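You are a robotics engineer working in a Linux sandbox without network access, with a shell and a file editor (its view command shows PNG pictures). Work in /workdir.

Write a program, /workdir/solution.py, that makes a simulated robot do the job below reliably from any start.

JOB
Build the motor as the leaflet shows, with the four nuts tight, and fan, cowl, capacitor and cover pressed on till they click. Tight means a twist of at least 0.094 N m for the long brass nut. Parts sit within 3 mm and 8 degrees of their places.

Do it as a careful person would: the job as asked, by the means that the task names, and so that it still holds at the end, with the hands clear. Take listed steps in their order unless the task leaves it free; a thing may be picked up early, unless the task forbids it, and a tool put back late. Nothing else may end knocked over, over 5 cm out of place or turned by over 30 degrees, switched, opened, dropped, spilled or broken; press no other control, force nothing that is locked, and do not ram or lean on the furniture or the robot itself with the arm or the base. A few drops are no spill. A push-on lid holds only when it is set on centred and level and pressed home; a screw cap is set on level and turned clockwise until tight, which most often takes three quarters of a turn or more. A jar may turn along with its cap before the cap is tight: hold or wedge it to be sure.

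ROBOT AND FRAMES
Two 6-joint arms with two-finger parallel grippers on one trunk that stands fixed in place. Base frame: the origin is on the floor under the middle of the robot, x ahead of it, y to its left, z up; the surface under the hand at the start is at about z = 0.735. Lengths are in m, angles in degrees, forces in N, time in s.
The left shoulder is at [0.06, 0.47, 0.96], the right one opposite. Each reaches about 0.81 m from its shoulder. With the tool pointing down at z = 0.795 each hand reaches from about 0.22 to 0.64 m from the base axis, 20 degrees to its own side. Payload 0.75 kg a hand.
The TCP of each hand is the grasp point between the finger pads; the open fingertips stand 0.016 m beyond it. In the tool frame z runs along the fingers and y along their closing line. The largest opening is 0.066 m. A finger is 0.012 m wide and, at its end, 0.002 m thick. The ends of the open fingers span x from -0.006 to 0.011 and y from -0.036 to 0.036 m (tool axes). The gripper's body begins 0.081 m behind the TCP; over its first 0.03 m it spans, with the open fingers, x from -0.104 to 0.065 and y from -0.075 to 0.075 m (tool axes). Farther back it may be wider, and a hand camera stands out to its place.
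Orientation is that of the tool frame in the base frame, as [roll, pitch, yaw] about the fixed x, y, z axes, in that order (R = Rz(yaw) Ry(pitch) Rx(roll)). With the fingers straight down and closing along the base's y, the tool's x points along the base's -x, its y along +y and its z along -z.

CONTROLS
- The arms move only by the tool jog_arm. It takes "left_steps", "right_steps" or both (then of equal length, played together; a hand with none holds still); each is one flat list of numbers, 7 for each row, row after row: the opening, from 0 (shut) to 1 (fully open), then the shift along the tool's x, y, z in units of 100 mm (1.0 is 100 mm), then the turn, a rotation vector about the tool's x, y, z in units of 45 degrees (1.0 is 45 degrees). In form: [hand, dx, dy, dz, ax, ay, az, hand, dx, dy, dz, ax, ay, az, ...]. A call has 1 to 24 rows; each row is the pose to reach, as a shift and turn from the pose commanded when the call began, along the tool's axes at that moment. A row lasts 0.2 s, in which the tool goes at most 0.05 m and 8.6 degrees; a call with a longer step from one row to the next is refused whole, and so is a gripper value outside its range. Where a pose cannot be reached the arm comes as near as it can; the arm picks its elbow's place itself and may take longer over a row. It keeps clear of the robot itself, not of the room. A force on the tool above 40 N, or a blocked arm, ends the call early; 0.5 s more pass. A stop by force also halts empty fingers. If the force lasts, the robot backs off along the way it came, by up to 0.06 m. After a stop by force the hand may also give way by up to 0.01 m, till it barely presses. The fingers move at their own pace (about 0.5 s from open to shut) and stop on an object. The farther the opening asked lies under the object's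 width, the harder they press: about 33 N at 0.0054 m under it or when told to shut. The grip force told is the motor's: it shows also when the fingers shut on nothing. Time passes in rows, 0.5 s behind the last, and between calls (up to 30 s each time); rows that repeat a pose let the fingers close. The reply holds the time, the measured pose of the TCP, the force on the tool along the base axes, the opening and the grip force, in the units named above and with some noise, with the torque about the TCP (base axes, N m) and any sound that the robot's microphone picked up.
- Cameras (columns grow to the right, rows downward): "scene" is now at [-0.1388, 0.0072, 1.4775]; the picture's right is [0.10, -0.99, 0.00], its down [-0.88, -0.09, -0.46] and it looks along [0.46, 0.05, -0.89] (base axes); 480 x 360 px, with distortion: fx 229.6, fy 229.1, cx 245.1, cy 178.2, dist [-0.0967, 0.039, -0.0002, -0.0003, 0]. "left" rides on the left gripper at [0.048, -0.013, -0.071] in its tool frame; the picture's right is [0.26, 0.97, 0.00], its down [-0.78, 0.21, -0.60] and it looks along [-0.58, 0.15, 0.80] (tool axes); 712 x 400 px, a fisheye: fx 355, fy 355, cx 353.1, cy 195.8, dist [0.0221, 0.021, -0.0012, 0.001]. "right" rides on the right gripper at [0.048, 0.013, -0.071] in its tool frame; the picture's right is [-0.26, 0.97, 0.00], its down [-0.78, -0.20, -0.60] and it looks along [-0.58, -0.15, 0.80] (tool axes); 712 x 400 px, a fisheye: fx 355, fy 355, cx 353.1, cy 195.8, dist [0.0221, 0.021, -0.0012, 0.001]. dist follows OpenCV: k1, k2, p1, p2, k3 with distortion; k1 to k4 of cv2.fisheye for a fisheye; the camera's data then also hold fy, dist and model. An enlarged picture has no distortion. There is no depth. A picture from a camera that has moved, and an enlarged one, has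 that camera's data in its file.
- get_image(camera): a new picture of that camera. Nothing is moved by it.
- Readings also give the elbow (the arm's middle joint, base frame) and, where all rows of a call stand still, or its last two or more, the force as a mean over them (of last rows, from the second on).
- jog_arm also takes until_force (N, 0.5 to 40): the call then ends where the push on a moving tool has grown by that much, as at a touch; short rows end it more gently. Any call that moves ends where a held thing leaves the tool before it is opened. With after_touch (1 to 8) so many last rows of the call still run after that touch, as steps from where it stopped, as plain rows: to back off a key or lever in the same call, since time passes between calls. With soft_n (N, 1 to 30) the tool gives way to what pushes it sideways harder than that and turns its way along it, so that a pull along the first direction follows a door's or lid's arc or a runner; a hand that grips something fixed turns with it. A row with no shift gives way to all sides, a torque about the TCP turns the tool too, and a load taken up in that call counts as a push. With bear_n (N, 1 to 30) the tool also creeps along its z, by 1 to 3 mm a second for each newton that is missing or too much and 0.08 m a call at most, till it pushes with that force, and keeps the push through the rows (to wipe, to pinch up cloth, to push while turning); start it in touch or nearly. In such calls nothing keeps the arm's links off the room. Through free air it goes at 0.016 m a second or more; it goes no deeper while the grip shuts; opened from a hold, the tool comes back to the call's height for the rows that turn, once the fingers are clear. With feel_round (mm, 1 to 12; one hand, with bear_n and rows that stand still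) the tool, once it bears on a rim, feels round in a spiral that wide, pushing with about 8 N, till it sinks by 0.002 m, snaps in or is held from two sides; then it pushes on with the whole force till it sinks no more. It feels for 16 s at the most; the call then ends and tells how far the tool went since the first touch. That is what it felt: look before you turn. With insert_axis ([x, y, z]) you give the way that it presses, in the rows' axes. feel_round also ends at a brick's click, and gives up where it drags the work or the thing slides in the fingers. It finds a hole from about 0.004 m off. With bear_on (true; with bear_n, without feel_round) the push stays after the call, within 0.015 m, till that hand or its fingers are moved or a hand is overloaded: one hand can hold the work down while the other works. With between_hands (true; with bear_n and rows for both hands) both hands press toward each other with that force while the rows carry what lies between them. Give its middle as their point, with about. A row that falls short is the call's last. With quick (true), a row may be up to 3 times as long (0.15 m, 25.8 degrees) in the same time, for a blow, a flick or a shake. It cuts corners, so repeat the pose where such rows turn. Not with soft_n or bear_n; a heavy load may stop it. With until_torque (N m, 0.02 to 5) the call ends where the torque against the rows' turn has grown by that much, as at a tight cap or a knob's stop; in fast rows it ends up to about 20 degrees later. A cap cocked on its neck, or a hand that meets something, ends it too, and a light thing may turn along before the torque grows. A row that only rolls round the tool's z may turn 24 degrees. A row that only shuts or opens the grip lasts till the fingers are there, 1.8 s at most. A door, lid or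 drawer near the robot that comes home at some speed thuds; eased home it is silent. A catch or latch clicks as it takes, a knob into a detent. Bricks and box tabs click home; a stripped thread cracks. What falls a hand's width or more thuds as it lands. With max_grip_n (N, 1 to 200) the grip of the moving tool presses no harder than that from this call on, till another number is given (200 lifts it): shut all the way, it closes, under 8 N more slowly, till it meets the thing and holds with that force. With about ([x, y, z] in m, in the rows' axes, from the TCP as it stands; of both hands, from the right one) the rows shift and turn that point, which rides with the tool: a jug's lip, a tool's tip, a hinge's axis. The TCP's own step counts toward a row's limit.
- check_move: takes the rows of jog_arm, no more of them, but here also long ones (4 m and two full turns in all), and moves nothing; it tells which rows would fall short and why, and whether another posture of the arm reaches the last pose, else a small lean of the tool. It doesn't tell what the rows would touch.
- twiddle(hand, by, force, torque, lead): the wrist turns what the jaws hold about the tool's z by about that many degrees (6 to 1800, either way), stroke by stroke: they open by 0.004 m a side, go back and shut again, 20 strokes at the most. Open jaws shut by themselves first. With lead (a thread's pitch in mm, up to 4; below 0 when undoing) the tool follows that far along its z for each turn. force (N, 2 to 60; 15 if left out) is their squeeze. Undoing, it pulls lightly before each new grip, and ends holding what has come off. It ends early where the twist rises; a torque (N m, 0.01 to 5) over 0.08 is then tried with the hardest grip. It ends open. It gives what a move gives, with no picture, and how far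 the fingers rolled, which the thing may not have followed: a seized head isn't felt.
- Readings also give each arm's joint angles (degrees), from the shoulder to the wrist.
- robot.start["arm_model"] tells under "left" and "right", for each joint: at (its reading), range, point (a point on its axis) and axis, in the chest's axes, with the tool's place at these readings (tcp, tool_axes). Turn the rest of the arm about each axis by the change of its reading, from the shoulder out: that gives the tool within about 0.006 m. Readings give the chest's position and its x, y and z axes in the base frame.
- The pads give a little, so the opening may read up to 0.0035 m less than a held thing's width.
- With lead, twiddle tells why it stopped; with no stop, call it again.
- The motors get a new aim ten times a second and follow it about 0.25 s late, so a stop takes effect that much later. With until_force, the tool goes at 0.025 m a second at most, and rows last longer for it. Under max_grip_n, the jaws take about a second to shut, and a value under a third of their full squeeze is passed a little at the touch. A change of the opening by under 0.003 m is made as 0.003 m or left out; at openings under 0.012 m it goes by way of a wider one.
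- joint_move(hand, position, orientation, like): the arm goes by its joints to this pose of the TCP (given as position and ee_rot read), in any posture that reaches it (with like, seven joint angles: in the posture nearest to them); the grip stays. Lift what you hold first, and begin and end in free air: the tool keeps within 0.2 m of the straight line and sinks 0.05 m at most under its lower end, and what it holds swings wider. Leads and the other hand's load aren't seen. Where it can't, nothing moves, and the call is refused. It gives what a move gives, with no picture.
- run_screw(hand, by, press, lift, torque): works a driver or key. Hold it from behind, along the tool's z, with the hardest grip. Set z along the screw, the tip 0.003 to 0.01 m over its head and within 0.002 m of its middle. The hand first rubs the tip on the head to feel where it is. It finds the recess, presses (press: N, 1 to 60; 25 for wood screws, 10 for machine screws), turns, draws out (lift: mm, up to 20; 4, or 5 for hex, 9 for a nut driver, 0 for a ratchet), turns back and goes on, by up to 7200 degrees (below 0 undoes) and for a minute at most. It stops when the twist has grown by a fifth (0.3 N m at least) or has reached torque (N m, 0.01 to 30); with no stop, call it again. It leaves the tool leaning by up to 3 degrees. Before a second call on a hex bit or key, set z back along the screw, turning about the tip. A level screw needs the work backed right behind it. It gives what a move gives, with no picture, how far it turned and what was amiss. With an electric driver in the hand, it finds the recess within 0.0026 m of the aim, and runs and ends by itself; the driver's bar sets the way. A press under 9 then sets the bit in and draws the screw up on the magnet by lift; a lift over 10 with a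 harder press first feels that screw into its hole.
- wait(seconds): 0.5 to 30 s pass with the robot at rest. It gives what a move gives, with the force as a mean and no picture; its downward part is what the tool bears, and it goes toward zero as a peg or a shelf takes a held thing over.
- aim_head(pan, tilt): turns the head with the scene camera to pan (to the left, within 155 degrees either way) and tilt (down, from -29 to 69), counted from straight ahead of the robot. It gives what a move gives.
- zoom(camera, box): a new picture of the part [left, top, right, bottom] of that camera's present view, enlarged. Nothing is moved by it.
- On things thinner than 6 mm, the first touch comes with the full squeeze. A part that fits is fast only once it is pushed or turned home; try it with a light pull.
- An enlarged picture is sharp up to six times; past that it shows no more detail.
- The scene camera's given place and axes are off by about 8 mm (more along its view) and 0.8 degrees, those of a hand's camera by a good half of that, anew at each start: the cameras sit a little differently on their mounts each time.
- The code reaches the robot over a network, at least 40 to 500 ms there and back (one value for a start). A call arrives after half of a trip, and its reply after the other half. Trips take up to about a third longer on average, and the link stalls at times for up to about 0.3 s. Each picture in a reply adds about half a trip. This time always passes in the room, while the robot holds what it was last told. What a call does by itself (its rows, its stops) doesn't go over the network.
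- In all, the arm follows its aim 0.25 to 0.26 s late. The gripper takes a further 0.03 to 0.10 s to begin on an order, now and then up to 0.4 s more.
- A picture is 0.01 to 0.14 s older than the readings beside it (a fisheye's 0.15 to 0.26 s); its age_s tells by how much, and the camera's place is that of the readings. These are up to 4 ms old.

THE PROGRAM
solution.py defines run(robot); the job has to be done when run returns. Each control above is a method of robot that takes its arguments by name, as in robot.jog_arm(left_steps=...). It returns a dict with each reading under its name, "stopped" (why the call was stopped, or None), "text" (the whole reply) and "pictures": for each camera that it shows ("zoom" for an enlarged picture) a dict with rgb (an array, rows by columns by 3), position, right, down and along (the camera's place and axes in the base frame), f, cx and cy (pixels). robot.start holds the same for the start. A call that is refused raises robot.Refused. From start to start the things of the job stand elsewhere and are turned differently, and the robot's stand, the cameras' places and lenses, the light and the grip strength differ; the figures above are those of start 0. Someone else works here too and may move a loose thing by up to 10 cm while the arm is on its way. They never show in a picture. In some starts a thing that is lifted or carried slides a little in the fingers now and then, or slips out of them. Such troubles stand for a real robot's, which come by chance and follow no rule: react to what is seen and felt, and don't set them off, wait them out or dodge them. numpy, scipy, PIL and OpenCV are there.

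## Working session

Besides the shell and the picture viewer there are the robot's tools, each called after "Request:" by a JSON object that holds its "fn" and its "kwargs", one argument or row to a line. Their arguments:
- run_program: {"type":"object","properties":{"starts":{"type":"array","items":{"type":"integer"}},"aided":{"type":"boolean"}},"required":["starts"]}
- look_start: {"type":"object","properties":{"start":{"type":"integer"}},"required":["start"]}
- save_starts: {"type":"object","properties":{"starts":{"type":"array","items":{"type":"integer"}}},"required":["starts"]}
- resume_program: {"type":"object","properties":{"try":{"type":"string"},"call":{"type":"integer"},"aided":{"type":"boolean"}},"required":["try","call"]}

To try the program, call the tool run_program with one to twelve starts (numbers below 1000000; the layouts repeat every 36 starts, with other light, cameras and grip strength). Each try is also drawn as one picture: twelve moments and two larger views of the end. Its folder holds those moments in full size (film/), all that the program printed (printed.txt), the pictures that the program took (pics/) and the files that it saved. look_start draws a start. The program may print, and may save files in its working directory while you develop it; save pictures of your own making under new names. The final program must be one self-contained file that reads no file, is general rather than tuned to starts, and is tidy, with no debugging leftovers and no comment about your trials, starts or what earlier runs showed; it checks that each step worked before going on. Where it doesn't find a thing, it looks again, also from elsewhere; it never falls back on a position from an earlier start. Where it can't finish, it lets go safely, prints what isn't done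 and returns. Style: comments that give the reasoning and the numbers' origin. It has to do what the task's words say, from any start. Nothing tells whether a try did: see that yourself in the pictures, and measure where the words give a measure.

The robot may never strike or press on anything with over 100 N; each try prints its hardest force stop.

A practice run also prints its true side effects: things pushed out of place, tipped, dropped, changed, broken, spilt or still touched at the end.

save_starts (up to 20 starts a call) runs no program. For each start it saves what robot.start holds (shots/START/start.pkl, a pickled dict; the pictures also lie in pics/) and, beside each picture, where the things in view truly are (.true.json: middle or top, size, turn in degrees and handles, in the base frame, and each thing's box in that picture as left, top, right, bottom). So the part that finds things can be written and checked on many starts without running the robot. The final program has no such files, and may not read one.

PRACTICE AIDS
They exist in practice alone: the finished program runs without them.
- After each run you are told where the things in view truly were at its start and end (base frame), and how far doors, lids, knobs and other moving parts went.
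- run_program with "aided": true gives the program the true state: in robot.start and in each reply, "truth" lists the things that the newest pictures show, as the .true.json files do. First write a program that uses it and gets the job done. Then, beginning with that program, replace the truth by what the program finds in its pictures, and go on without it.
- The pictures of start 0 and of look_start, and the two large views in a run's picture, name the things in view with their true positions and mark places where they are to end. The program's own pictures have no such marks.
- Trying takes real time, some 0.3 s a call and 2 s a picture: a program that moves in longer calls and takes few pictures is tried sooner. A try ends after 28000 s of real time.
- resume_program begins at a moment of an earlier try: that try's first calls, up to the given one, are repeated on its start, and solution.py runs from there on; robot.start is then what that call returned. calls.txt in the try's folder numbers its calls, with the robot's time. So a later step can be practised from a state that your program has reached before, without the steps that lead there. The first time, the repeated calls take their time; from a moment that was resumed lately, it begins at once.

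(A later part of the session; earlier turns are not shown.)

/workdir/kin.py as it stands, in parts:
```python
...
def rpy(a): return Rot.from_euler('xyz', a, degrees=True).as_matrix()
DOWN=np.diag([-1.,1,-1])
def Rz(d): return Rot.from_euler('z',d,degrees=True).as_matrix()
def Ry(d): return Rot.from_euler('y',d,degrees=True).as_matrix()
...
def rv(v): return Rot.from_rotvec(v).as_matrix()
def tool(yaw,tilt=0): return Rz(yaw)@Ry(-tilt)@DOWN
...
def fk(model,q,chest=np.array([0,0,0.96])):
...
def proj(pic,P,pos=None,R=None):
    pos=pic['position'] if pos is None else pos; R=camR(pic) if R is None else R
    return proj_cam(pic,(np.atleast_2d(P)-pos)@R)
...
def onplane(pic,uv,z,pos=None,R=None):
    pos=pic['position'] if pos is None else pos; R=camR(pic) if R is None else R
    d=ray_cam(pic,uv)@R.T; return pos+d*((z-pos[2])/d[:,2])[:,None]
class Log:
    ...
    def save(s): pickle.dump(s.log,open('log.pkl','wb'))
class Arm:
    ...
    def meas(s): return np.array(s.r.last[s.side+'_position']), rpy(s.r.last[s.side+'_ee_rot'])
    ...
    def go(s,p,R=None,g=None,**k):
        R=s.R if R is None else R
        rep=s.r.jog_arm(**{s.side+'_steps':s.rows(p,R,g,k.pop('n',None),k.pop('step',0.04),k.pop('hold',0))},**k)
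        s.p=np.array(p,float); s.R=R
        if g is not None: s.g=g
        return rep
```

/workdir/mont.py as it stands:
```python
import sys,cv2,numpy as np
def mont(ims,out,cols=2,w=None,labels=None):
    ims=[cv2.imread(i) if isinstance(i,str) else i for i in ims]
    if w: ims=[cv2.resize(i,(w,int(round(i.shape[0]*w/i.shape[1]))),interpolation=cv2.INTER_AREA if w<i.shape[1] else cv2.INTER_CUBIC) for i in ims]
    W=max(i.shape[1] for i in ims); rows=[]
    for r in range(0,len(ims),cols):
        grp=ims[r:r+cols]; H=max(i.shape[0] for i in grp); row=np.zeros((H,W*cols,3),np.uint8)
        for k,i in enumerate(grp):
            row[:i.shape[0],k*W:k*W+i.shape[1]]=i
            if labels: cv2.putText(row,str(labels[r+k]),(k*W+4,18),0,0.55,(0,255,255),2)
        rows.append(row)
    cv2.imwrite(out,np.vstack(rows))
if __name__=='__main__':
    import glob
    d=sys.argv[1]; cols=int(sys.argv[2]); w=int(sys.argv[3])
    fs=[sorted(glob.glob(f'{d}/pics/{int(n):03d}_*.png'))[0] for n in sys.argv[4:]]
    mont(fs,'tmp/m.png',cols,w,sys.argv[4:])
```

View /workdir/tmp/a.png

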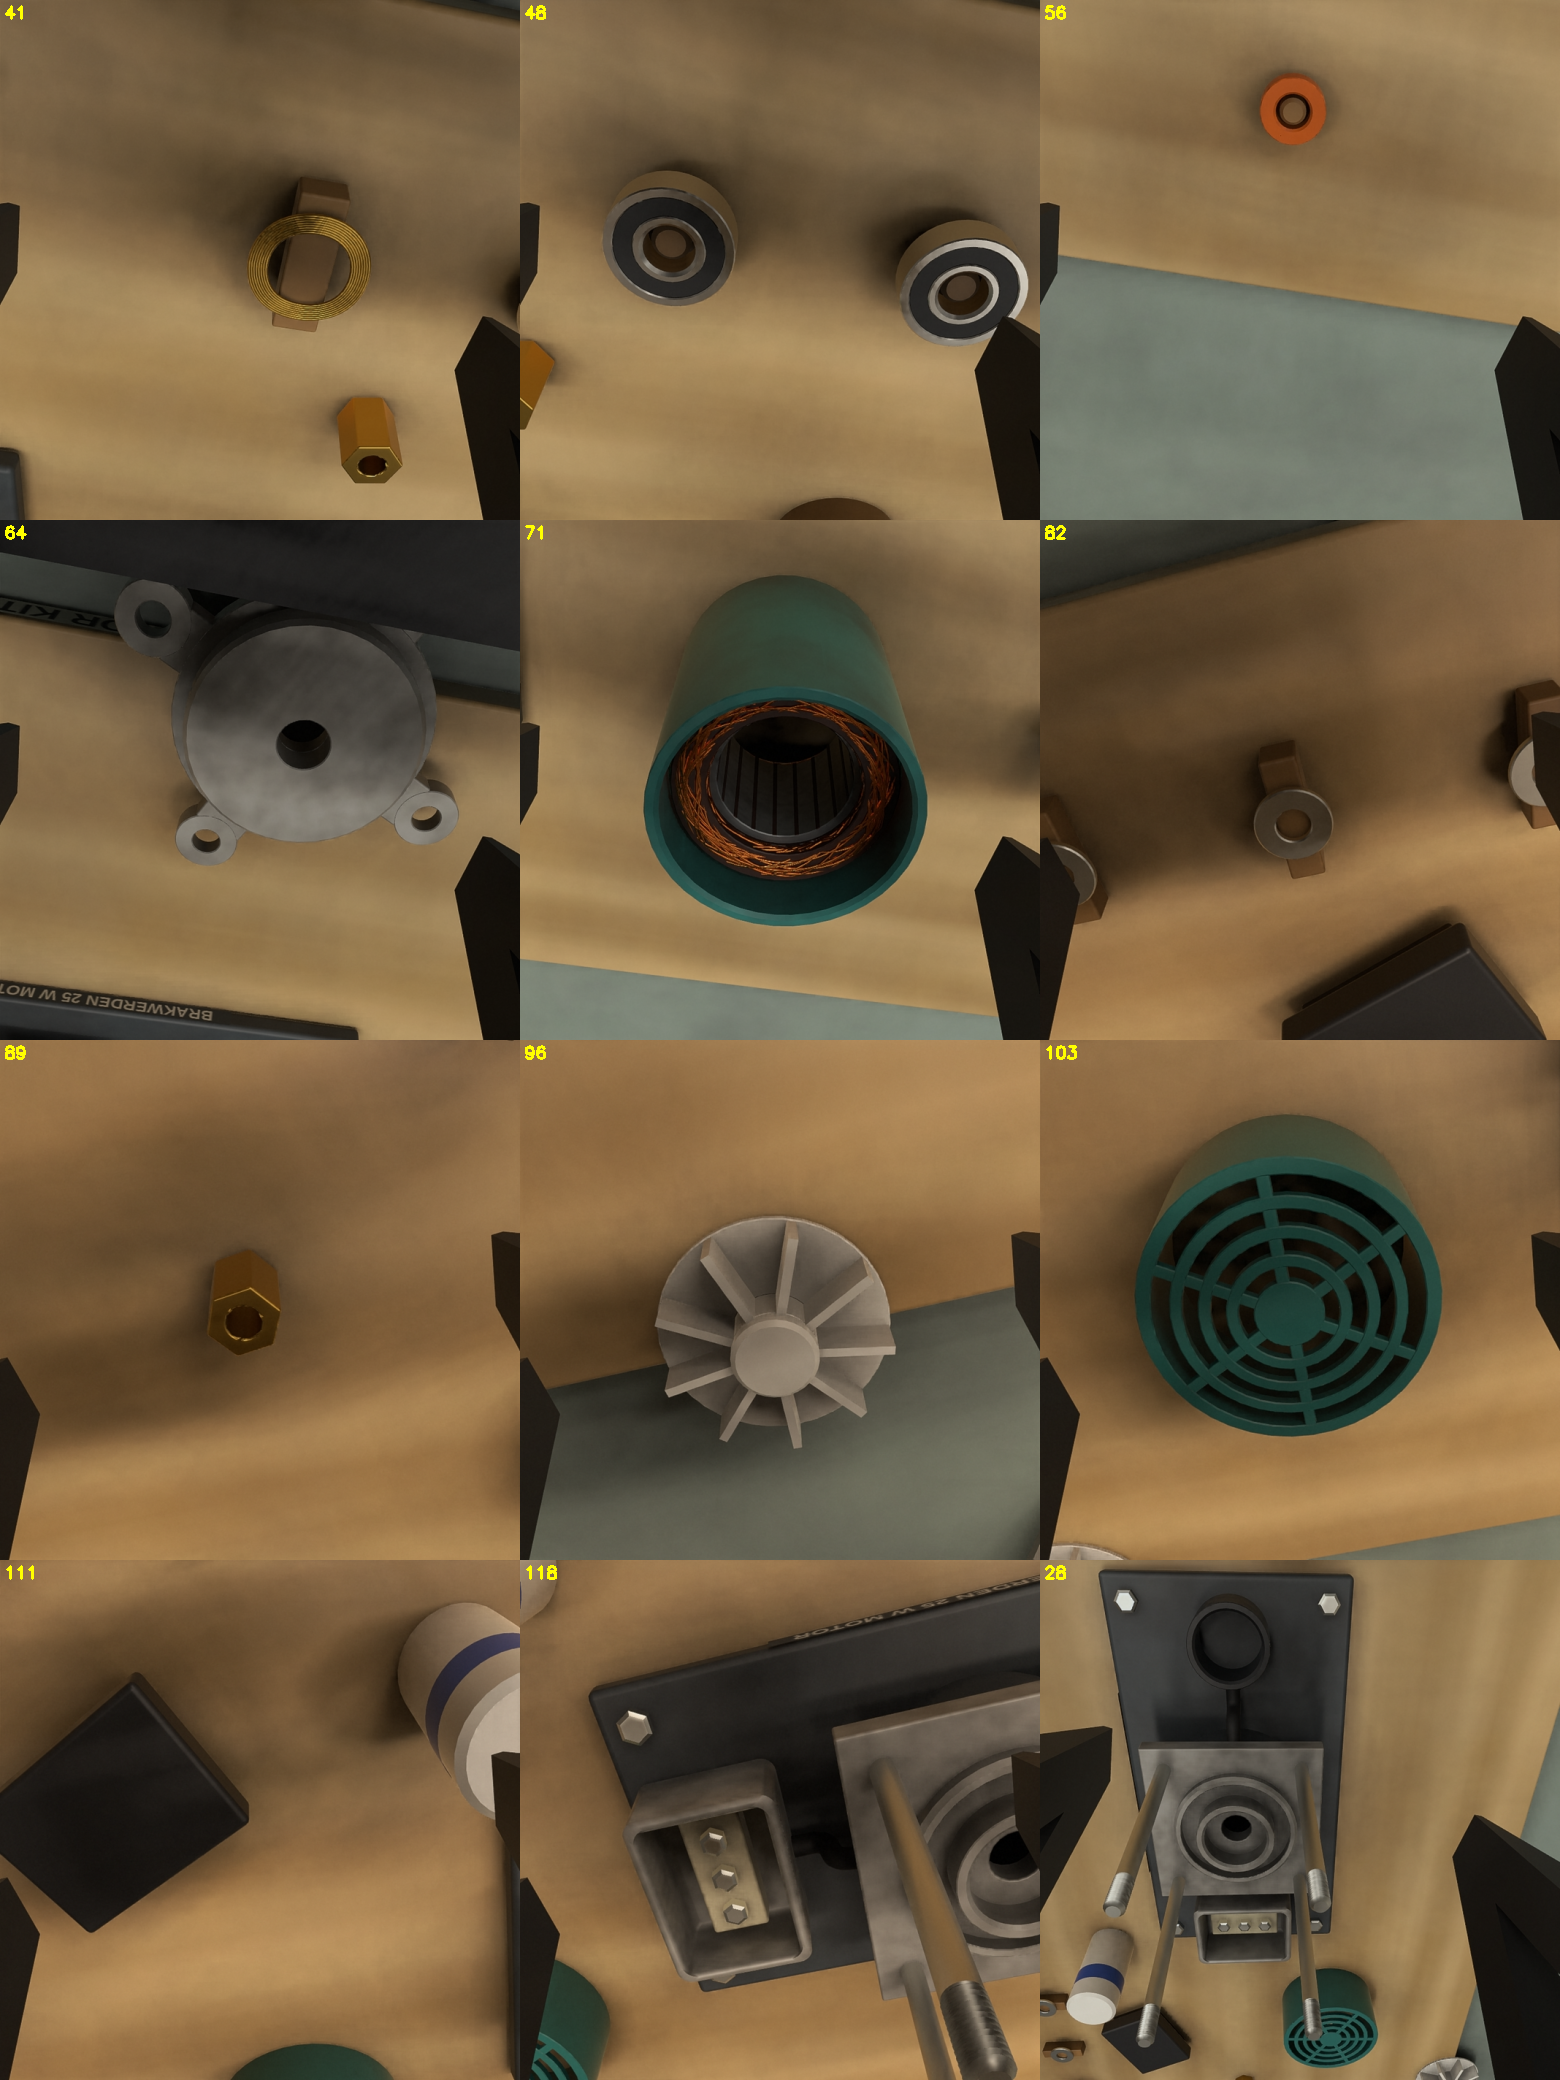

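View /workdir/tmp/m.png

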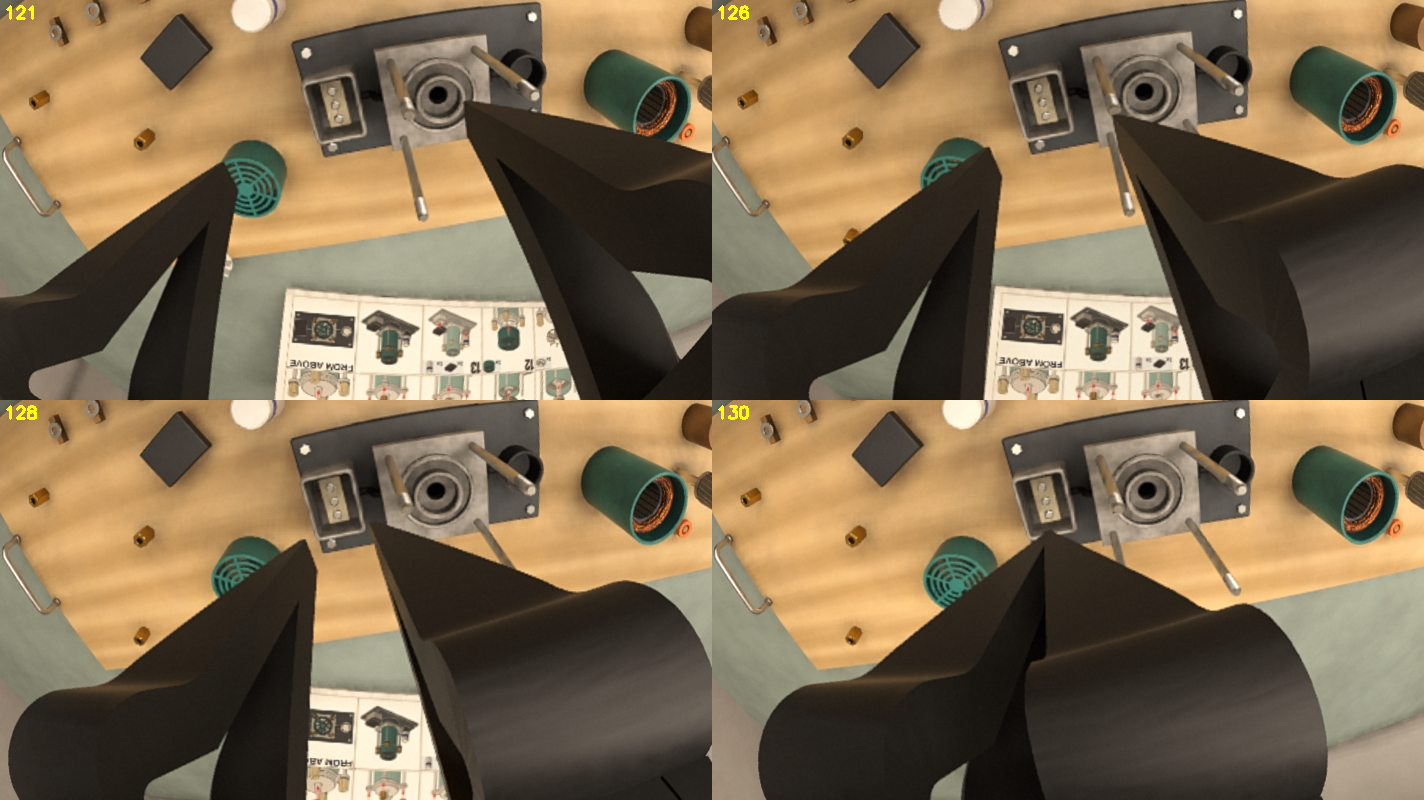

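```bash
cd /workdir; cat > an1.py <<'EOF'
from kin import *
from scipy.optimize import least_squares
import sys
np.set_printoptions(precision=2,suppress=True,linewidth=200)
log=pickle.load(open(sys.argv[1]+'/log.pkl','rb'))
st=log[0][2]; print(type(st['truth']), [k for k in st['truth']] if isinstance(st['truth'],dict) else st['truth'][:2])
cmd={s:(np.array(st[s+'_position']),rpy(st[s+'_ee_rot'])) for s in ('left','right')}
last=st
for i,(n,k,r) in enumerate(log):
    if 'left_position' in r: last=r
    if n=='jog_arm':
        s='left' if 'left_steps' in k else 'right'
        row=np.array(k[s+'_steps'][-7:]); p,R=cmd[s]; cmd[s]=(p+R@row[1:4]/10,R@rv(np.radians(row[4:]*45)))
    if n in('wait',) or (n=='jog_arm' and i>len(log)-11):
        p,R=cmd[s]; q=r[s+'_joint angles']; pf,Rf,_,_=fk(st['arm_model'][s],q)
        print(i,s,'cmd',p*1000,'err',(np.array(r[s+'_position'])-p)*1000,Rot.from_matrix(rpy(r[s+'_ee_rot'])@R.T).as_rotvec(degrees=True),'fk',(pf-r[s+'_position'])*1000,'F',r[s+'_contact_force'],r[s+'_gripper_width'],'t',r['time_s'])
print(log[11][2].keys(), log[11][2].get('truth'))
EOF
python3 an1.py runs/004_start0 | cut -c1-1500
```

```text
<class 'list'> [{'name': 'wave spring', 'centre': [0.267, 0.21, 0.756], 'size': [0.026, 0.026, 0.002], 'yaw': -90.0, 'tilt': 0, 'foot_top_z': [0.755, 0.757]}, {'name': 'small ball bearing', 'centre': [0.267, 0.27, 0.757], 'size': [0.026, 0.026, 0.008], 'yaw': -90.0, 'tilt': 0, 'foot_top_z': [0.753, 0.761]}]
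9 left cmd [380. 100. 950.] err [-2.3  3.6  0.2] [-0.04  0.36  0.6 ] fk [-0.34 -0.23 -0.04] F [-3.1, 3.3, -1.4] 0.066 t 15.5
13 left cmd [390.  80. 940.] err [1.5 2.6 0.5] [-0.2   0.08  0.25] fk [-0.02  0.18  0.03] F [-4.2, 5.0, -1.2] 0.066 t 21.1
17 left cmd [330.  60. 930.] err [ 1.3 -0.3 -6.9] [ 0.5  0.4 -0.2] fk [ 0.06 -0.14 -0.13] F [2.4, -4.1, -0.9] 0.066 t 27.8
21 left cmd [410. 130. 930.] err [-2.2 -1.9 -6.5] [0.42 0.64 0.  ] fk [ 0.31 -0.04  0.57] F [2.2, -2.9, -0.7] 0.066 t 35.6
25 left cmd [320. 140. 850.] err [ 1.7 -0.9 -4.3] [ 0.26  0.47 -0.07] fk [-0.01 -0.4   0.45] F [2.0, -3.1, -2.4] 0.066 t 42.2
31 left cmd [250. 210. 810.] err [ 1.2 -5.5  4.5] [-0.9 -0.4  0.2] fk [0.08 0.23 0.19] F [0.4, -0.1, 0.9] 0.066 t 52.4
37 left cmd [250. 300. 810.] err [ 2.3 -4.6  4.6] [-0.9 -0.5  0.1] fk [-0.31 -0.08 -0.16] F [1.2, -0.6, 1.4] 0.066 t 61.9
43 left cmd [460. 330. 900.] err [ 0.6 -2.2  3.6] [-0.9 -0.2  0.3] fk [ 0.19  0.45 -0.14] F [0.0, 0.0, 0.7] 0.066 t 71.5
49 left cmd [210. 100. 840.] err [ 0.8 -3.7  4.7] [-0.7 -0.4 -0.2] fk [-0.12 -0.13  0.18] F [-0.7, -0.2, 1.1] 0.066 t 81.8
55 left cmd [390. 220. 870.] err [-0.2 -2.2  6.2] [-0.7 -0.3  0.2] fk [-0.    0.07  0.03] F [-0.3, 0.3, 1.2] 0.066 t 91.1
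63 right cmd [ 245. -148.  800.] err [2.1 2.5 3.4] [ 0.5 -0.3  0.1] fk [0.44 0.1  0.21] F [0.2, 0.0, 2.0] 0.066 t 105.6
69 right cmd [ 370. -200.  810.] err [2.6 3.3 4. ] [ 0.5 -0.2 -0.2] fk [ 0.58 -0.12 -0.25] F [-1.0, 0.7, 1.4] 0.066 t 114.8
75 right cmd [ 520. -207.  810.] err [2.2 4.1 3.2] [ 0.5 -0.  -0.2] fk [ 0.12 -0.55 -0.43] F [0.3, 1.6, 1.4] 0.066 t 124.2
81 right cmd [ 430. -110.  830.] err [0.6 1.7 5.1] [ 0.5 -0.1  0.3] fk [-0.16 -0.24  0.12] F [-0.3, 0.6, 1.2] 0.066 t 133.4
87 right cmd [ 310. -100.  830.] err [1.7 0.1 4. ] [ 0.4 -0.2  0.1] fk [ 0.35 -0.27 -0.13] F [0.5, -1.0, 0.8] 0.066 t 142.8
93 right cmd [350.  -0. 860.] err [ 2.2 -0.1  3.5] [ 0.2 -0.1  0.1] fk [ 0.17  0.26 -0.23] F [0.4, -1.4, 0.8] 0.066 t 151.8
97 right cmd [350.  -0. 960.] err [  1.5  -0.5 -11.9] [-1.3   0.9   0.11] fk [-0.37  0.5  -0.23] F [-0.5, 0.0, -2.3] 0.066 t 156.8
99 right cmd [350.  -0. 960.] err [ 2.   0.6 -9.5] [-1.    0.6   0.11] fk [-0.23  0.44  0.39] F [3.0, 4.9, 0.0] 0.0501 t 159.4
101 right cmd [350.  -0. 960.] err [ 2.4  1.1 -9.7] [-0.8  0.5  0.1] fk [-0.1   0.14 -0.46] F [4.2, 6.7, 1.1] 0.033 t 162.1
103 right cmd [350.  -0. 960.] err [ 2.3 -0.4 -9.2] [-1.2   0.5   0.11] fk [-0.14  0.1   0.04] F [0.4, 0.0, -1.0] 0.017 t 164.8
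105 right cmd [350.  -0. 960.] err [ 2.4  0.  -8.9] [-1.1  0.4  0.1] fk [-0.08 -0.04  0.25] F [1.8, 1.7, -0.2] 0.0 t 167.5
dict_keys(['stopped', 'text', '2.06 times; it has an f, cx and cy of its own', 'truth', 'pictures', 'real']) [{'name': 'wave spring', 'centre': [0.267, 0.21, 0.756], 'size': [0.026, 0.026, 0.002], 'yaw': -90.0, 'tilt': 0, 'foot_top_z': [0.755, 0.757]}, {'name': 'small ball bearing', 'centre': [0.267, 0.27, 0.757], 'size': [0.026, 0.026, 0.008], 'yaw': -90.0, 'tilt': 0, 'foot_top_z': [0.753, 0.761]}, {'name': 'small ball bearing', 'centre': [0.267, 0.33, 0.757], 'size': [0.026, 0.026, 0.008], 'yaw': -90.0, 'tilt': 0, 'foot_top_z': [0.753, 0.761]}, {'name': 'small stator', 'centre': [0.416, 0.22, 0.783], 'size': [0.06, 0.06, 0.072], 'yaw': 41.0, 'tilt': 0, 'foot_top_z': [0.747, 0.819]}, {'name': 'small rotor', 'centre': [0.416, 0.309, 0.81], 'size': [0.031, 0.031, 0.127], 'yaw': 132.0, 'tilt': 0, 'foot_top_z': [0.747, 0.874]}, {'name': 'top end shield', 'centre': [0.224, 0.099, 0.759], 'size': [0.072, 0.072, 0.024], 'yaw': -162.0, 'tilt': 0, 'foot_top_z': [0.747, 0.771]}, {'name': 'tie rod washer', 'centre': [0.262, -0.1, 0.756], 'size': [0.015, 0.015, 0.002], 'yaw': -90.0, 'tilt': 0, 'foot_top_z': [0.755, 0.757]}, {'name': 'tie rod washer', 'centre': [0.262, -0.148, 0.756], 'size': [0.015, 0.015, 0.002], 'yaw': -90.0, 'tilt': 0, 'foot_top_z': [0.755, 0.757]}, {'name': 'tie rod washer', 'centre': [0.262, -0.196, 0.756], 'size': [0.015, 0.015, 0.002], 'yaw': -90.0, 'tilt': 0, 'foot_top_z': [0.755, 0.757]}, {'name': 'tie rod washer', 'centre': [0.262, -0.244, 0.756], 'size': [0.0
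```

```bash
cd /workdir; cat > an2.py <<'EOF'
from kin import *
np.set_printoptions(precision=4,suppress=True,linewidth=200)
log=pickle.load(open('runs/004_start0/log.pkl','rb'))
pics=[(i,c,p) for i,(n,k,r) in enumerate(log) for c,p in r.get('pictures',{}).items()]
print([(i,c) for i,c,p in pics])
p=log[6][2]['pictures']['zoom']; s=480/700
def P(u,v,z): return onplane(p,[(u-700)*s,v*s],z)[0]
print('nut',P(761,334,0.747),'spring',P(785,386,0.757),'washer',P(1275,425,0.757),P(1353,428,0.757))
print('plate',[P(u,v,0.757) for u,v in((926,181),(1190,193),(1188,311),(906,296))])
for z in (0.78,0.79,0.80): print(z,'flange',[P(u,v,z) for u,v in((1001,169),(1107,174),(1104,262),(990,256))])
for z in (0.87,0.88,0.89): print(z,'rods',[P(u,v,z) for u,v in((1007,91),(1096,95),(1091,167),(998,161))])
EOF
python3 an2.py
```

```text
[(0, 'scene'), (0, 'right'), (0, 'left'), (4, 'scene'), (5, 'zoom'), (6, 'zoom'), (7, 'zoom'), (10, 'left'), (11, 'zoom'), (14, 'left'), (15, 'zoom'), (18, 'left'), (19, 'zoom'), (22, 'left'), (23, 'zoom'), (26, 'left'), (27, 'zoom'), (32, 'left'), (33, 'zoom'), (38, 'left'), (39, 'zoom'), (44, 'left'), (45, 'zoom'), (50, 'left'), (51, 'zoom'), (56, 'left'), (57, 'zoom'), (64, 'right'), (65, 'zoom'), (70, 'right'), (71, 'zoom'), (76, 'right'), (77, 'zoom'), (82, 'right'), (83, 'zoom'), (88, 'right'), (89, 'zoom'), (94, 'right'), (95, 'zoom'), (98, 'right'), (100, 'right'), (102, 'right'), (104, 'right'), (106, 'right')]
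nut [0.3118 0.2474 0.747 ] spring [0.2693 0.2207 0.757 ] washer [ 0.2639 -0.0877  0.757 ] [ 0.2652 -0.1358  0.757 ]
plate [array([0.4388, 0.1552, 0.757 ]), array([ 0.4413, -0.0317,  0.757 ]), array([ 0.3433, -0.0323,  0.757 ]), array([0.3417, 0.1547, 0.757 ])]
0.78 flange [array([0.4352, 0.1003, 0.78  ]), array([0.4361, 0.0269, 0.78  ]), array([0.3625, 0.0246, 0.78  ]), array([0.362 , 0.0996, 0.78  ])]
0.79 flange [array([0.4274, 0.099 , 0.79  ]), array([0.4282, 0.0266, 0.79  ]), array([0.3557, 0.0243, 0.79  ]), array([0.3551, 0.0983, 0.79  ])]
0.8 flange [array([0.4195, 0.0977, 0.8   ]), array([0.4203, 0.0263, 0.8   ]), array([0.3488, 0.0241, 0.8   ]), array([0.3483, 0.097 , 0.8   ])]
0.87 rods [array([0.4274, 0.0914, 0.87  ]), array([0.428 , 0.0349, 0.87  ]), array([0.3697, 0.0342, 0.87  ]), array([0.3703, 0.0908, 0.87  ])]
0.88 rods [array([0.4185, 0.09  , 0.88  ]), array([0.4191, 0.0344, 0.88  ]), array([0.3617, 0.0337, 0.88  ]), array([0.3623, 0.0895, 0.88  ])]
0.89 rods [array([0.4096, 0.0886, 0.89  ]), array([0.4102, 0.0339, 0.89  ]), array([0.3537, 0.0333, 0.89  ]), array([0.3544, 0.0881, 0.89  ])]
```

```bash
cd /workdir; cat kin.py > solution.py; cat >> solution.py <<'EOF'
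def run(robot):
    t0=time.time()
    robot=Log(robot)
    L=Arm(robot,'left'); R=Arm(robot,'right')
    mx=robot.start['truth'][0]['centre'][0]+0.122; my=robot.start['truth'][0]['centre'][1]-0.16
    if abs(mx-0.389)<0.01:
        L.go([0.3,0.45,1.05],DOWN); R.go([0.36,-0.10,1.10],DOWN)
        robot.aim_head(pan=-10,tilt=35)
        pic=robot.get_image(camera='scene')['pictures']['scene']
        def shot():
            p,Rm=R.meas(); u,v=proj(pic,p-0.07*Rm[:,2])[0]
            robot.zoom(camera='scene',box=[int(u-60),int(v-45),int(u+60),int(v+45)])
        # hand square to the head camera's line of sight, rolled about its own z
        for roll in (0,45,90,135,180):
            Rt=Rz(-11)@Ry(35)@DOWN@Rz(roll-10 if roll==180 else roll)
            R.go([0.28,-0.10,1.10],Rt,hold=2); shot()
        R.go([0.28,-0.10,1.10],Rz(-11)@Ry(35)@DOWN@Rz(90))
        R.go([0.28,-0.10,1.10],Rz(-11)@Ry(35)@DOWN,g=0.4,hold=2); shot()
        R.go([0.25,-0.10,1.15],Rz(-11)@Ry(70)@DOWN,hold=2); shot()
    else:
        R.go([0.3,-0.45,1.05],DOWN)
        Rt=tool(-45,15); P=np.array([mx-0.01,my+0.01,0.95])
        L.go(P,Rt,hold=2); robot.wait(seconds=1); robot.get_image(camera='left')
        for ax in ([0.707,0.707,0],[0.707,-0.707,0],[0,0,1]):
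            for d in (0,0,1,1,1,1,2,2,4,-1,-1,-1,-1,-2,-2,-4):
                L.go(L.p+np.array(ax)*d/1000)
                if d in(4,-4): robot.get_image(camera='left')
    robot.save()
    print('real',t0%10000,time.time()-t0, 'sim',robot.last['time_s'])
EOF
```

```text
(no output)
```

Request:
{"fn": "run_program", "kwargs": {
  "starts": [0,1,8],
  "aided": true
}}

```text
start 0: the program ran to its end; ended at 32 s after 19 calls; force stops 0; side effects: none; picture: runs/005_start0/film.png
truly, at the start (base frame, m): wave spring middle [0.267, 0.21, 0.756], turned -90.0 degrees; small ball bearing middle [0.267, 0.27, 0.757], turned -90.0 degrees; small ball bearing middle [0.267, 0.33, 0.757], turned -90.0 degrees; small stator middle [0.416, 0.22, 0.783], turned 41.0 degrees; small rotor middle [0.416, 0.309, 0.81], turned 132.0 degrees; top end shield middle [0.224, 0.099, 0.759], turned -162.0 degrees; tie rod washer middle [0.262, -0.1, 0.756], turned -90.0 degrees; tie rod washer middle [0.262, -0.148, 0.756], turned -90.0 degrees; tie rod washer middle [0.262, -0.196, 0.756], turned -90.0 degrees; tie rod washer middle [0.262, -0.244, 0.756], turned -90.0 degrees; slinger ring middle [0.477, 0.33, 0.755], turned -90.0 degrees; long brass nut middle [0.312, 0.235, 0.756], turned -49.0 degrees; long brass nut middle [0.384, -0.2, 0.756], turned 6.0 degrees; long brass nut middle [0.493, -0.274, 0.756], turned 135.0 degrees; long brass nut middle [0.309, -0.303, 0.756], turned 55.0 degrees; cooling fan middle [0.544, -0.207, 0.754], turned -161.0 degrees
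truly, at the end (base frame, m): wave spring middle [0.267, 0.21, 0.756], turned -90.0 degrees; small ball bearing middle [0.267, 0.27, 0.757], turned -90.0 degrees; small ball bearing middle [0.267, 0.33, 0.757], turned -90.0 degrees; small stator middle [0.416, 0.22, 0.783], turned 41.0 degrees; small rotor middle [0.416, 0.309, 0.81], turned 132.0 degrees; top end shield middle [0.224, 0.099, 0.759], turned -162.0 degrees; tie rod washer middle [0.262, -0.1, 0.756], turned -90.0 degrees; tie rod washer middle [0.262, -0.148, 0.756], turned -90.0 degrees; tie rod washer middle [0.262, -0.196, 0.756], turned -90.0 degrees; tie rod washer middle [0.262, -0.244, 0.756], turned -90.0 degrees; slinger ring middle [0.477, 0.33, 0.755], turned -90.0 degrees; long brass nut middle [0.312, 0.235, 0.756], turned -49.0 degrees; long brass nut middle [0.384, -0.2, 0.756], turned 6.0 degrees; long brass nut middle [0.493, -0.274, 0.756], turned 135.0 degrees; long brass nut middle [0.309, -0.303, 0.756], turned 55.0 degrees; cooling fan middle [0.544, -0.207, 0.754], turned -161.0 degrees
real 9335.304606676102 39.70576190948486 sim 31.0

start 1: the program ran to its end; ended at 46 s after 58 calls; force stops 0; side effects: none; picture: runs/005_start1/film.png
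truly, at the start (base frame, m): wave spring middle [0.367, 0.21, 0.756], turned -90.0 degrees; small ball bearing middle [0.367, 0.27, 0.757], turned -90.0 degrees; small ball bearing middle [0.367, 0.33, 0.757], turned -90.0 degrees; small stator middle [0.356, 0.138, 0.783], turned -14.0 degrees; small rotor middle [0.518, 0.307, 0.81], turned 17.0 degrees; top end shield middle [0.636, 0.225, 0.759], turned 136.0 degrees; tie rod washer middle [0.362, -0.1, 0.756], turned -90.0 degrees; tie rod washer middle [0.362, -0.148, 0.756], turned -90.0 degrees; tie rod washer middle [0.362, -0.196, 0.756], turned -90.0 degrees; tie rod washer middle [0.362, -0.244, 0.756], turned -90.0 degrees; slinger ring middle [0.577, 0.33, 0.755], turned -90.0 degrees; long brass nut middle [0.393, -0.215, 0.756], turned -38.0 degrees; long brass nut middle [0.637, -0.24, 0.756], turned 98.0 degrees; long brass nut middle [0.337, -0.322, 0.756], turned 6.0 degrees; cooling fan middle [0.479, -0.167, 0.754], turned -153.0 degrees; fan cowl middle [0.611, 0.107, 0.763], turned -105.0 degrees
truly, at the end (base frame, m): small ball bearing middle [0.367, 0.27, 0.757], turned -90.0 degrees; small ball bearing middle [0.367, 0.33, 0.757], turned -90.0 degrees; small stator middle [0.356, 0.138, 0.783], turned -14.0 degrees; small rotor middle [0.518, 0.307, 0.81], turned 17.0 degrees; top end shield middle [0.636, 0.225, 0.759], turned 136.0 degrees; tie rod washer middle [0.362, -0.1, 0.756], turned -90.0 degrees; tie rod washer middle [0.362, -0.148, 0.756], turned -90.0 degrees; tie rod washer middle [0.362, -0.196, 0.756], turned -90.0 degrees; tie rod washer middle [0.362, -0.244, 0.756], turned -90.0 degrees; slinger ring middle [0.577, 0.33, 0.755], turned -90.0 degrees; long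 brass nut middle [0.393, -0.215, 0.756], turned -38.0 degrees; long brass nut middle [0.59, 0.045, 0.756], turned -46.0 degrees; long brass nut middle [0.637, -0.24, 0.756], turned 98.0 degrees; long brass nut middle [0.337, -0.322, 0.756], turned 6.0 degrees; cooling fan middle [0.479, -0.167, 0.754], turned -153.0 degrees; fan cowl middle [0.611, 0.107, 0.763], turned -105.0 degrees
real 9336.731091499329 62.08242702484131 sim 45.8

start 8: the program ran to its end; ended at 43 s after 58 calls; force stops 0; side effects: none; picture: runs/005_start8/film.png
truly, at the start (base frame, m): wave spring middle [0.317, 0.16, 0.756], turned -90.0 degrees; small ball bearing middle [0.317, 0.22, 0.757], turned -90.0 degrees; small ball bearing middle [0.317, 0.28, 0.757], turned -90.0 degrees; small stator middle [0.474, 0.2, 0.783], turned 100.0 degrees; small rotor middle [0.457, 0.305, 0.81], turned -155.0 degrees; top end shield middle [0.609, 0.213, 0.755], turned 168.0 degrees; tie rod washer middle [0.312, -0.15, 0.756], turned -90.0 degrees; tie rod washer middle [0.312, -0.198, 0.756], turned -90.0 degrees; tie rod washer middle [0.312, -0.246, 0.756], turned -90.0 degrees; tie rod washer middle [0.312, -0.294, 0.756], turned -90.0 degrees; slinger ring middle [0.527, 0.28, 0.755], turned -90.0 degrees; long brass nut middle [0.259, -0.336, 0.744], turned -105.0 degrees; long brass nut middle [0.437, -0.121, 0.756], turned 120.0 degrees; long brass nut middle [0.279, 0.003, 0.756], turned -96.0 degrees; long brass nut middle [0.45, -0.238, 0.756], turned -164.0 degrees; cooling fan middle [0.582, 0.028, 0.754], turned 43.0 degrees
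truly, at the end (base frame, m): small ball bearing middle [0.317, 0.22, 0.757], turned -90.0 degrees; small ball bearing middle [0.317, 0.28, 0.757], turned -90.0 degrees; small stator middle [0.474, 0.2, 0.783], turned 100.0 degrees; small rotor middle [0.457, 0.305, 0.81], turned -155.0 degrees; top end shield middle [0.609, 0.213, 0.755], turned 168.0 degrees; tie rod washer middle [0.312, -0.15, 0.756], turned -90.0 degrees; tie rod washer middle [0.312, -0.198, 0.756], turned -90.0 degrees; tie rod washer middle [0.312, -0.246, 0.756], turned -90.0 degrees; tie rod washer middle [0.312, -0.294, 0.756], turned -90.0 degrees; slinger ring middle [0.527, 0.28, 0.755], turned -90.0 degrees; long brass nut middle [0.259, -0.336, 0.744], turned -105.0 degrees; long brass nut middle [0.437, -0.121, 0.756], turned 120.0 degrees; long brass nut middle [0.279, 0.003, 0.756], turned -96.0 degrees; cooling fan middle [0.582, 0.028, 0.754], turned 43.0 degrees; fan cowl middle [0.561, -0.153, 0.763], turned -143.0 degrees; white capacitor middle [0.304, -0.076, 0.773], turned -122.0 degrees
real 9336.371333360672 62.22400212287903 sim 42.9
```

```bash
cd /workdir; ls runs; ls runs/005*/pics | grep -v json | tr '\n' ' '
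```

```text
002_start1
003_start6
004_start0
005_start0
005_start1
005_start8
runs/005_start0/pics: 000_left.png 000_right.png 000_scene.png 005_scene.png 007_zoom.png 010_zoom.png 012_zoom.png 015_zoom.png 017_zoom.png 021_zoom.png 024_zoom.png  runs/005_start1/pics: 000_left.png 000_right.png 000_scene.png 005_left.png 016_left.png 025_left.png 036_left.png 045_left.png 056_left.png 065_left.png  runs/005_start8/pics: 000_left.png 000_right.png 000_scene.png 005_left.png 016_left.png 025_left.png 036_left.png 045_left.png 056_left.png 065_left.png 
```

```bash
cd /workdir; python3 mont.py runs/005_start0 3 520 7 10 12 15 17 21 24; cat > an3.py <<'EOF'
from kin import *
import sys
np.set_printoptions(precision=1,suppress=True,linewidth=200)
log=pickle.load(open(sys.argv[1]+'/log.pkl','rb'))
st=log[0][2]; s='left'
p,R=(np.array(st[s+'_position']),rpy(st[s+'_ee_rot']))
A=np.array([[0.707,0.707,0],[0.707,-0.707,0],[0,0,1]]); p0=None
for i,(n,k,r) in enumerate(log):
    if n=='jog_arm' and 'left_steps' in k:
        row=np.array(k[s+'_steps'][-7:]); p,R=(p+R@row[1:4]/10,R@rv(np.radians(row[4:]*45)))
        if p0 is None: p0=p
        print(i,'cmd',A@(p-p0)*1000,'meas',A@(np.array(r[s+'_position'])-p0)*1000,np.array(r[s+'_joint angles'])[[0,1,3,4,5,6]],'F',A@r[s+'_contact_force'],r['time_s'],round(r['real'],1))
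EOF
python3 an3.py runs/005_start8
```

```text
2 cmd [0. 0. 0.] meas [-3.5 -2.6  0.8] [52.3 39.7 51.9 -2.1 73.8  7.5] F [-0.1 -4.1 -0.6] 4.5 2.2
5 cmd [0. 0. 0.] meas [-2.7 -2.3  0.7] [52.2 39.8 51.9 -2.1 73.8  7.5] F [ 0.6 -4.1  0.5] 6.9 0.8
6 cmd [0. 0. 0.] meas [-2.6 -2.2  0.7] [52.2 39.8 51.8 -2.1 73.8  7.5] F [-0.8 -4.9 -0.4] 7.7 0.8
7 cmd [1. 0. 0.] meas [-2.5 -1.8  0.8] [52.2 39.8 51.8 -2.1 73.8  7.4] F [ 0.  -6.1 -0.7] 8.4 0.8
8 cmd [2. 0. 0.] meas [-1.4 -1.4  0.9] [52.1 39.8 51.8 -2.  73.8  7.3] F [ 0.2 -2.2  0.6] 9.2 0.8
9 cmd [3. 0. 0.] meas [-0.1 -1.3  1.1] [51.9 39.8 51.8 -2.  73.7  7.1] F [ 1.3 -4.3 -0.3] 9.9 0.9
10 cmd [4. 0. 0.] meas [ 0.1 -1.3  1.1] [51.9 39.8 51.7 -2.  73.7  7.1] F [ 0.6 -3.2 -0.2] 10.7 0.7
11 cmd [6. 0. 0.] meas [ 1.8 -0.8  0.9] [51.7 39.8 51.7 -1.9 73.7  6.9] F [-0.1 -2.6  0. ] 11.4 0.7
12 cmd [8. 0. 0.] meas [ 3.8 -0.4  1. ] [51.5 39.8 51.7 -1.8 73.7  6.7] F [ 0.3 -0.1  0.1] 12.2 1.3
13 cmd [12.  0.  0.] meas [8.3 0.2 0.8] [51.  39.9 51.7 -1.7 73.6  6.3] F [-0.3 -0.   1.2] 13.0 0.8
15 cmd [11.  0.  0.] meas [8.3 0.2 0.7] [51.  39.9 51.7 -1.7 73.6  6.3] F [ 0.6 -1.7  0.1] 13.8 1.0
16 cmd [10.  0.  0.] meas [8.3 0.3 0.6] [51.  39.9 51.7 -1.7 73.6  6.3] F [-0.7  0.8  1.5] 14.6 0.9
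17 cmd [9. 0. 0.] meas [8.3 0.3 0.6] [51.  39.9 51.7 -1.7 73.5  6.3] F [ 0.8 -2.8 -1.2] 15.3 0.8
18 cmd [8. 0. 0.] meas [ 8.4 -0.1  0.4] [51.  39.9 51.7 -1.7 73.6  6.3] F [-0.2 -2.8 -0.7] 16.1 0.8
19 cmd [6. 0. 0.] meas [ 8.4 -0.2  0.4] [51.  39.9 51.7 -1.7 73.7  6.4] F [ 1.1 -4.6 -1. ] 16.8 0.8
20 cmd [ 4. -0.  0.] meas [ 7.6 -0.3  0.7] [51.1 39.9 51.7 -1.8 73.8  6.6] F [ 1.2 -6.  -0.8] 17.6 1.2
21 cmd [-0.  0.  0.] meas [ 3.4 -0.1  0.5] [51.6 40.  51.5 -1.9 73.8  7. ] F [ 0.8 -6.5 -1.1] 18.4 0.9
23 cmd [-0.  0.  0.] meas [ 3.4 -0.3  0.6] [51.6 40.  51.5 -1.9 73.9  7. ] F [ 1.3 -6.4 -0.6] 19.2 0.8
24 cmd [-0.  0.  0.] meas [ 3.3 -0.2  0.6] [51.6 40.  51.5 -1.9 73.9  7. ] F [ 0.6 -5.8 -0.7] 19.9 0.8
25 cmd [0. 1. 0.] meas [3.  0.5 1.5] [51.6 40.2 51.  -1.9 74.1  7. ] F [ 0.9 -6.2 -1.3] 20.7 0.8
26 cmd [0. 2. 0.] meas [2.8 1.6 1.7] [51.6 40.5 50.5 -1.9 74.3  7. ] F [ 1.8 -6.9 -0.7] 21.5 0.8
27 cmd [0. 3. 0.] meas [2.6 2.6 1.5] [51.6 40.8 49.9 -1.9 74.5  7. ] F [ 1.7 -7.1 -2.5] 22.2 0.8
28 cmd [0. 4. 0.] meas [2.4 3.7 1.3] [51.6 41.1 49.4 -1.9 74.7  7. ] F [ 1.2 -6.  -0.6] 23.0 1.4
29 cmd [0. 6. 0.] meas [2.1 5.2 0.6] [51.6 41.7 48.4 -1.9 75.2  7. ] F [ 0.6 -6.6 -0.7] 23.7 0.8
30 cmd [0. 8. 0.] meas [2.  7.1 1.4] [51.6 42.2 47.3 -1.9 75.7  7. ] F [ 0.8 -7.2 -0.6] 24.5 0.8
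31 cmd [ 0. 12.  0.] meas [ 1.4 11.3  0.9] [51.6 43.6 44.8 -1.9 76.8  7. ] F [ 0.5 -6.3 -1.3] 25.2 0.8
33 cmd [ 0. 11.  0.] meas [ 1.3 11.4  1. ] [51.6 43.7 44.8 -1.9 76.8  7. ] F [ 0.2 -1.1  0.7] 26.1 0.8
34 cmd [ 0. 10.  0.] meas [ 1.3 11.1 -1.5] [51.6 43.7 45.2 -1.9 76.5  7. ] F [-0.4  4.   2.9] 26.9 0.9
35 cmd [0. 9. 0.] meas [ 1.1 10.7 -3.3] [51.6 43.7 45.6 -1.9 76.3  7. ] F [-0.6  4.5  1.1] 27.6 0.8
36 cmd [0. 8. 0.] meas [ 1.5  8.4 -9.7] [51.6 43.6 46.7 -1.9 75.8  7. ] F [-1.5  7.8  0.3] 28.4 1.5
37 cmd [0. 6. 0.] meas [  1.8   7.4 -11.5] [51.6 43.5 47.4 -1.9 75.5  7. ] F [-0.5  8.1  1.3] 29.1 0.8
38 cmd [-0.  4.  0.] meas [  1.8   5.5 -11.1] [51.6 42.9 48.3 -1.9 75.1  7. ] F [-1.2  8.3  0.4] 29.9 0.8
39 cmd [0. 0. 0.] meas [  2.2   1.9 -11.5] [51.6 41.7 50.6 -1.9 74.   7. ] F [-0.8  7.8  0.4] 30.6 0.8
41 cmd [0. 0. 0.] meas [  2.2   1.6 -11. ] [51.7 41.6 50.7 -1.9 74.   7. ] F [ 0.   7.8 -0.3] 31.5 0.8
42 cmd [0. 0. 0.] meas [  2.3   1.3 -10.8] [51.7 41.5 50.8 -1.9 74.   7. ] F [0.1 7.4 0.4] 32.2 0.7
43 cmd [0. 0. 1.] meas [  2.3   1.3 -10.4] [51.7 41.5 50.8 -1.9 74.   7. ] F [-0.8  7.2  0.6] 33.0 0.8
44 cmd [0. 0. 2.] meas [  2.3   0.8 -10.4] [51.7 41.5 50.8 -1.9 74.1  7. ] F [-0.4  4.9 -0.2] 33.8 1.4
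45 cmd [0. 0. 3.] meas [  2.3  -0.  -10.3] [51.7 41.5 50.8 -1.9 74.3  7. ] F [-0.7  2.5 -1.6] 34.5 0.7
46 cmd [0. 0. 4.] meas [  2.3  -0.6 -10.2] [51.7 41.4 50.8 -1.9 74.5  7. ] F [-0.   1.  -1.2] 35.3 0.8
47 cmd [0. 0. 6.] meas [ 2.1 -1.3 -9.6] [51.7 41.4 50.7 -1.9 74.8  7. ] F [-0.1  0.1 -2.4] 36.0 0.8
48 cmd [0. 0. 8.] meas [ 2.2 -1.3 -6.6] [51.7 41.4 50.2 -1.9 75.3  7. ] F [-0.  -1.3 -1.8] 36.8 0.8
49 cmd [ 0.  0. 12.] meas [ 2.2 -1.2 -3.5] [51.7 41.3 49.6 -1.9 75.9  7. ] F [ 0.1  0.2 -2.5] 37.5 0.8
51 cmd [ 0.  0. 11.] meas [ 2.1 -1.1 -3.1] [51.7 41.3 49.6 -1.9 75.9  7. ] F [-0.6  1.8 -1.4] 38.4 0.9
52 cmd [ 0.  0. 10.] meas [ 2.  -0.7 -2.7] [51.7 41.3 49.6 -1.9 75.9  7. ] F [-0.   1.7 -0.6] 39.1 1.3
53 cmd [0. 0. 9.] meas [ 1.8 -0.1 -2.3] [51.7 41.3 49.5 -1.9 75.7  7. ] F [-0.   4.  -0.4] 39.9 0.8
54 cmd [0. 0. 8.] meas [ 1.8  0.1 -2. ] [51.7 41.3 49.6 -1.9 75.6  7. ] F [-0.6  4.6 -0.9] 40.6 0.8
55 cmd [0. 0. 6.] meas [ 1.6  0.9 -2.9] [51.7 41.2 49.8 -1.9 75.1  7. ] F [-0.9  6.6  0.5] 41.4 0.8
56 cmd [0. 0. 4.] meas [ 1.8  1.5 -3.5] [51.7 41.2 50.  -1.9 74.7  7.1] F [-0.8  6.2  0.7] 42.2 0.8
57 cmd [0. 0. 0.] meas [ 1.5  0.8 -8.4] [51.7 41.2 50.9 -1.9 74.   7.1] F [-0.6  5.7  0.4] 42.9 0.8
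```

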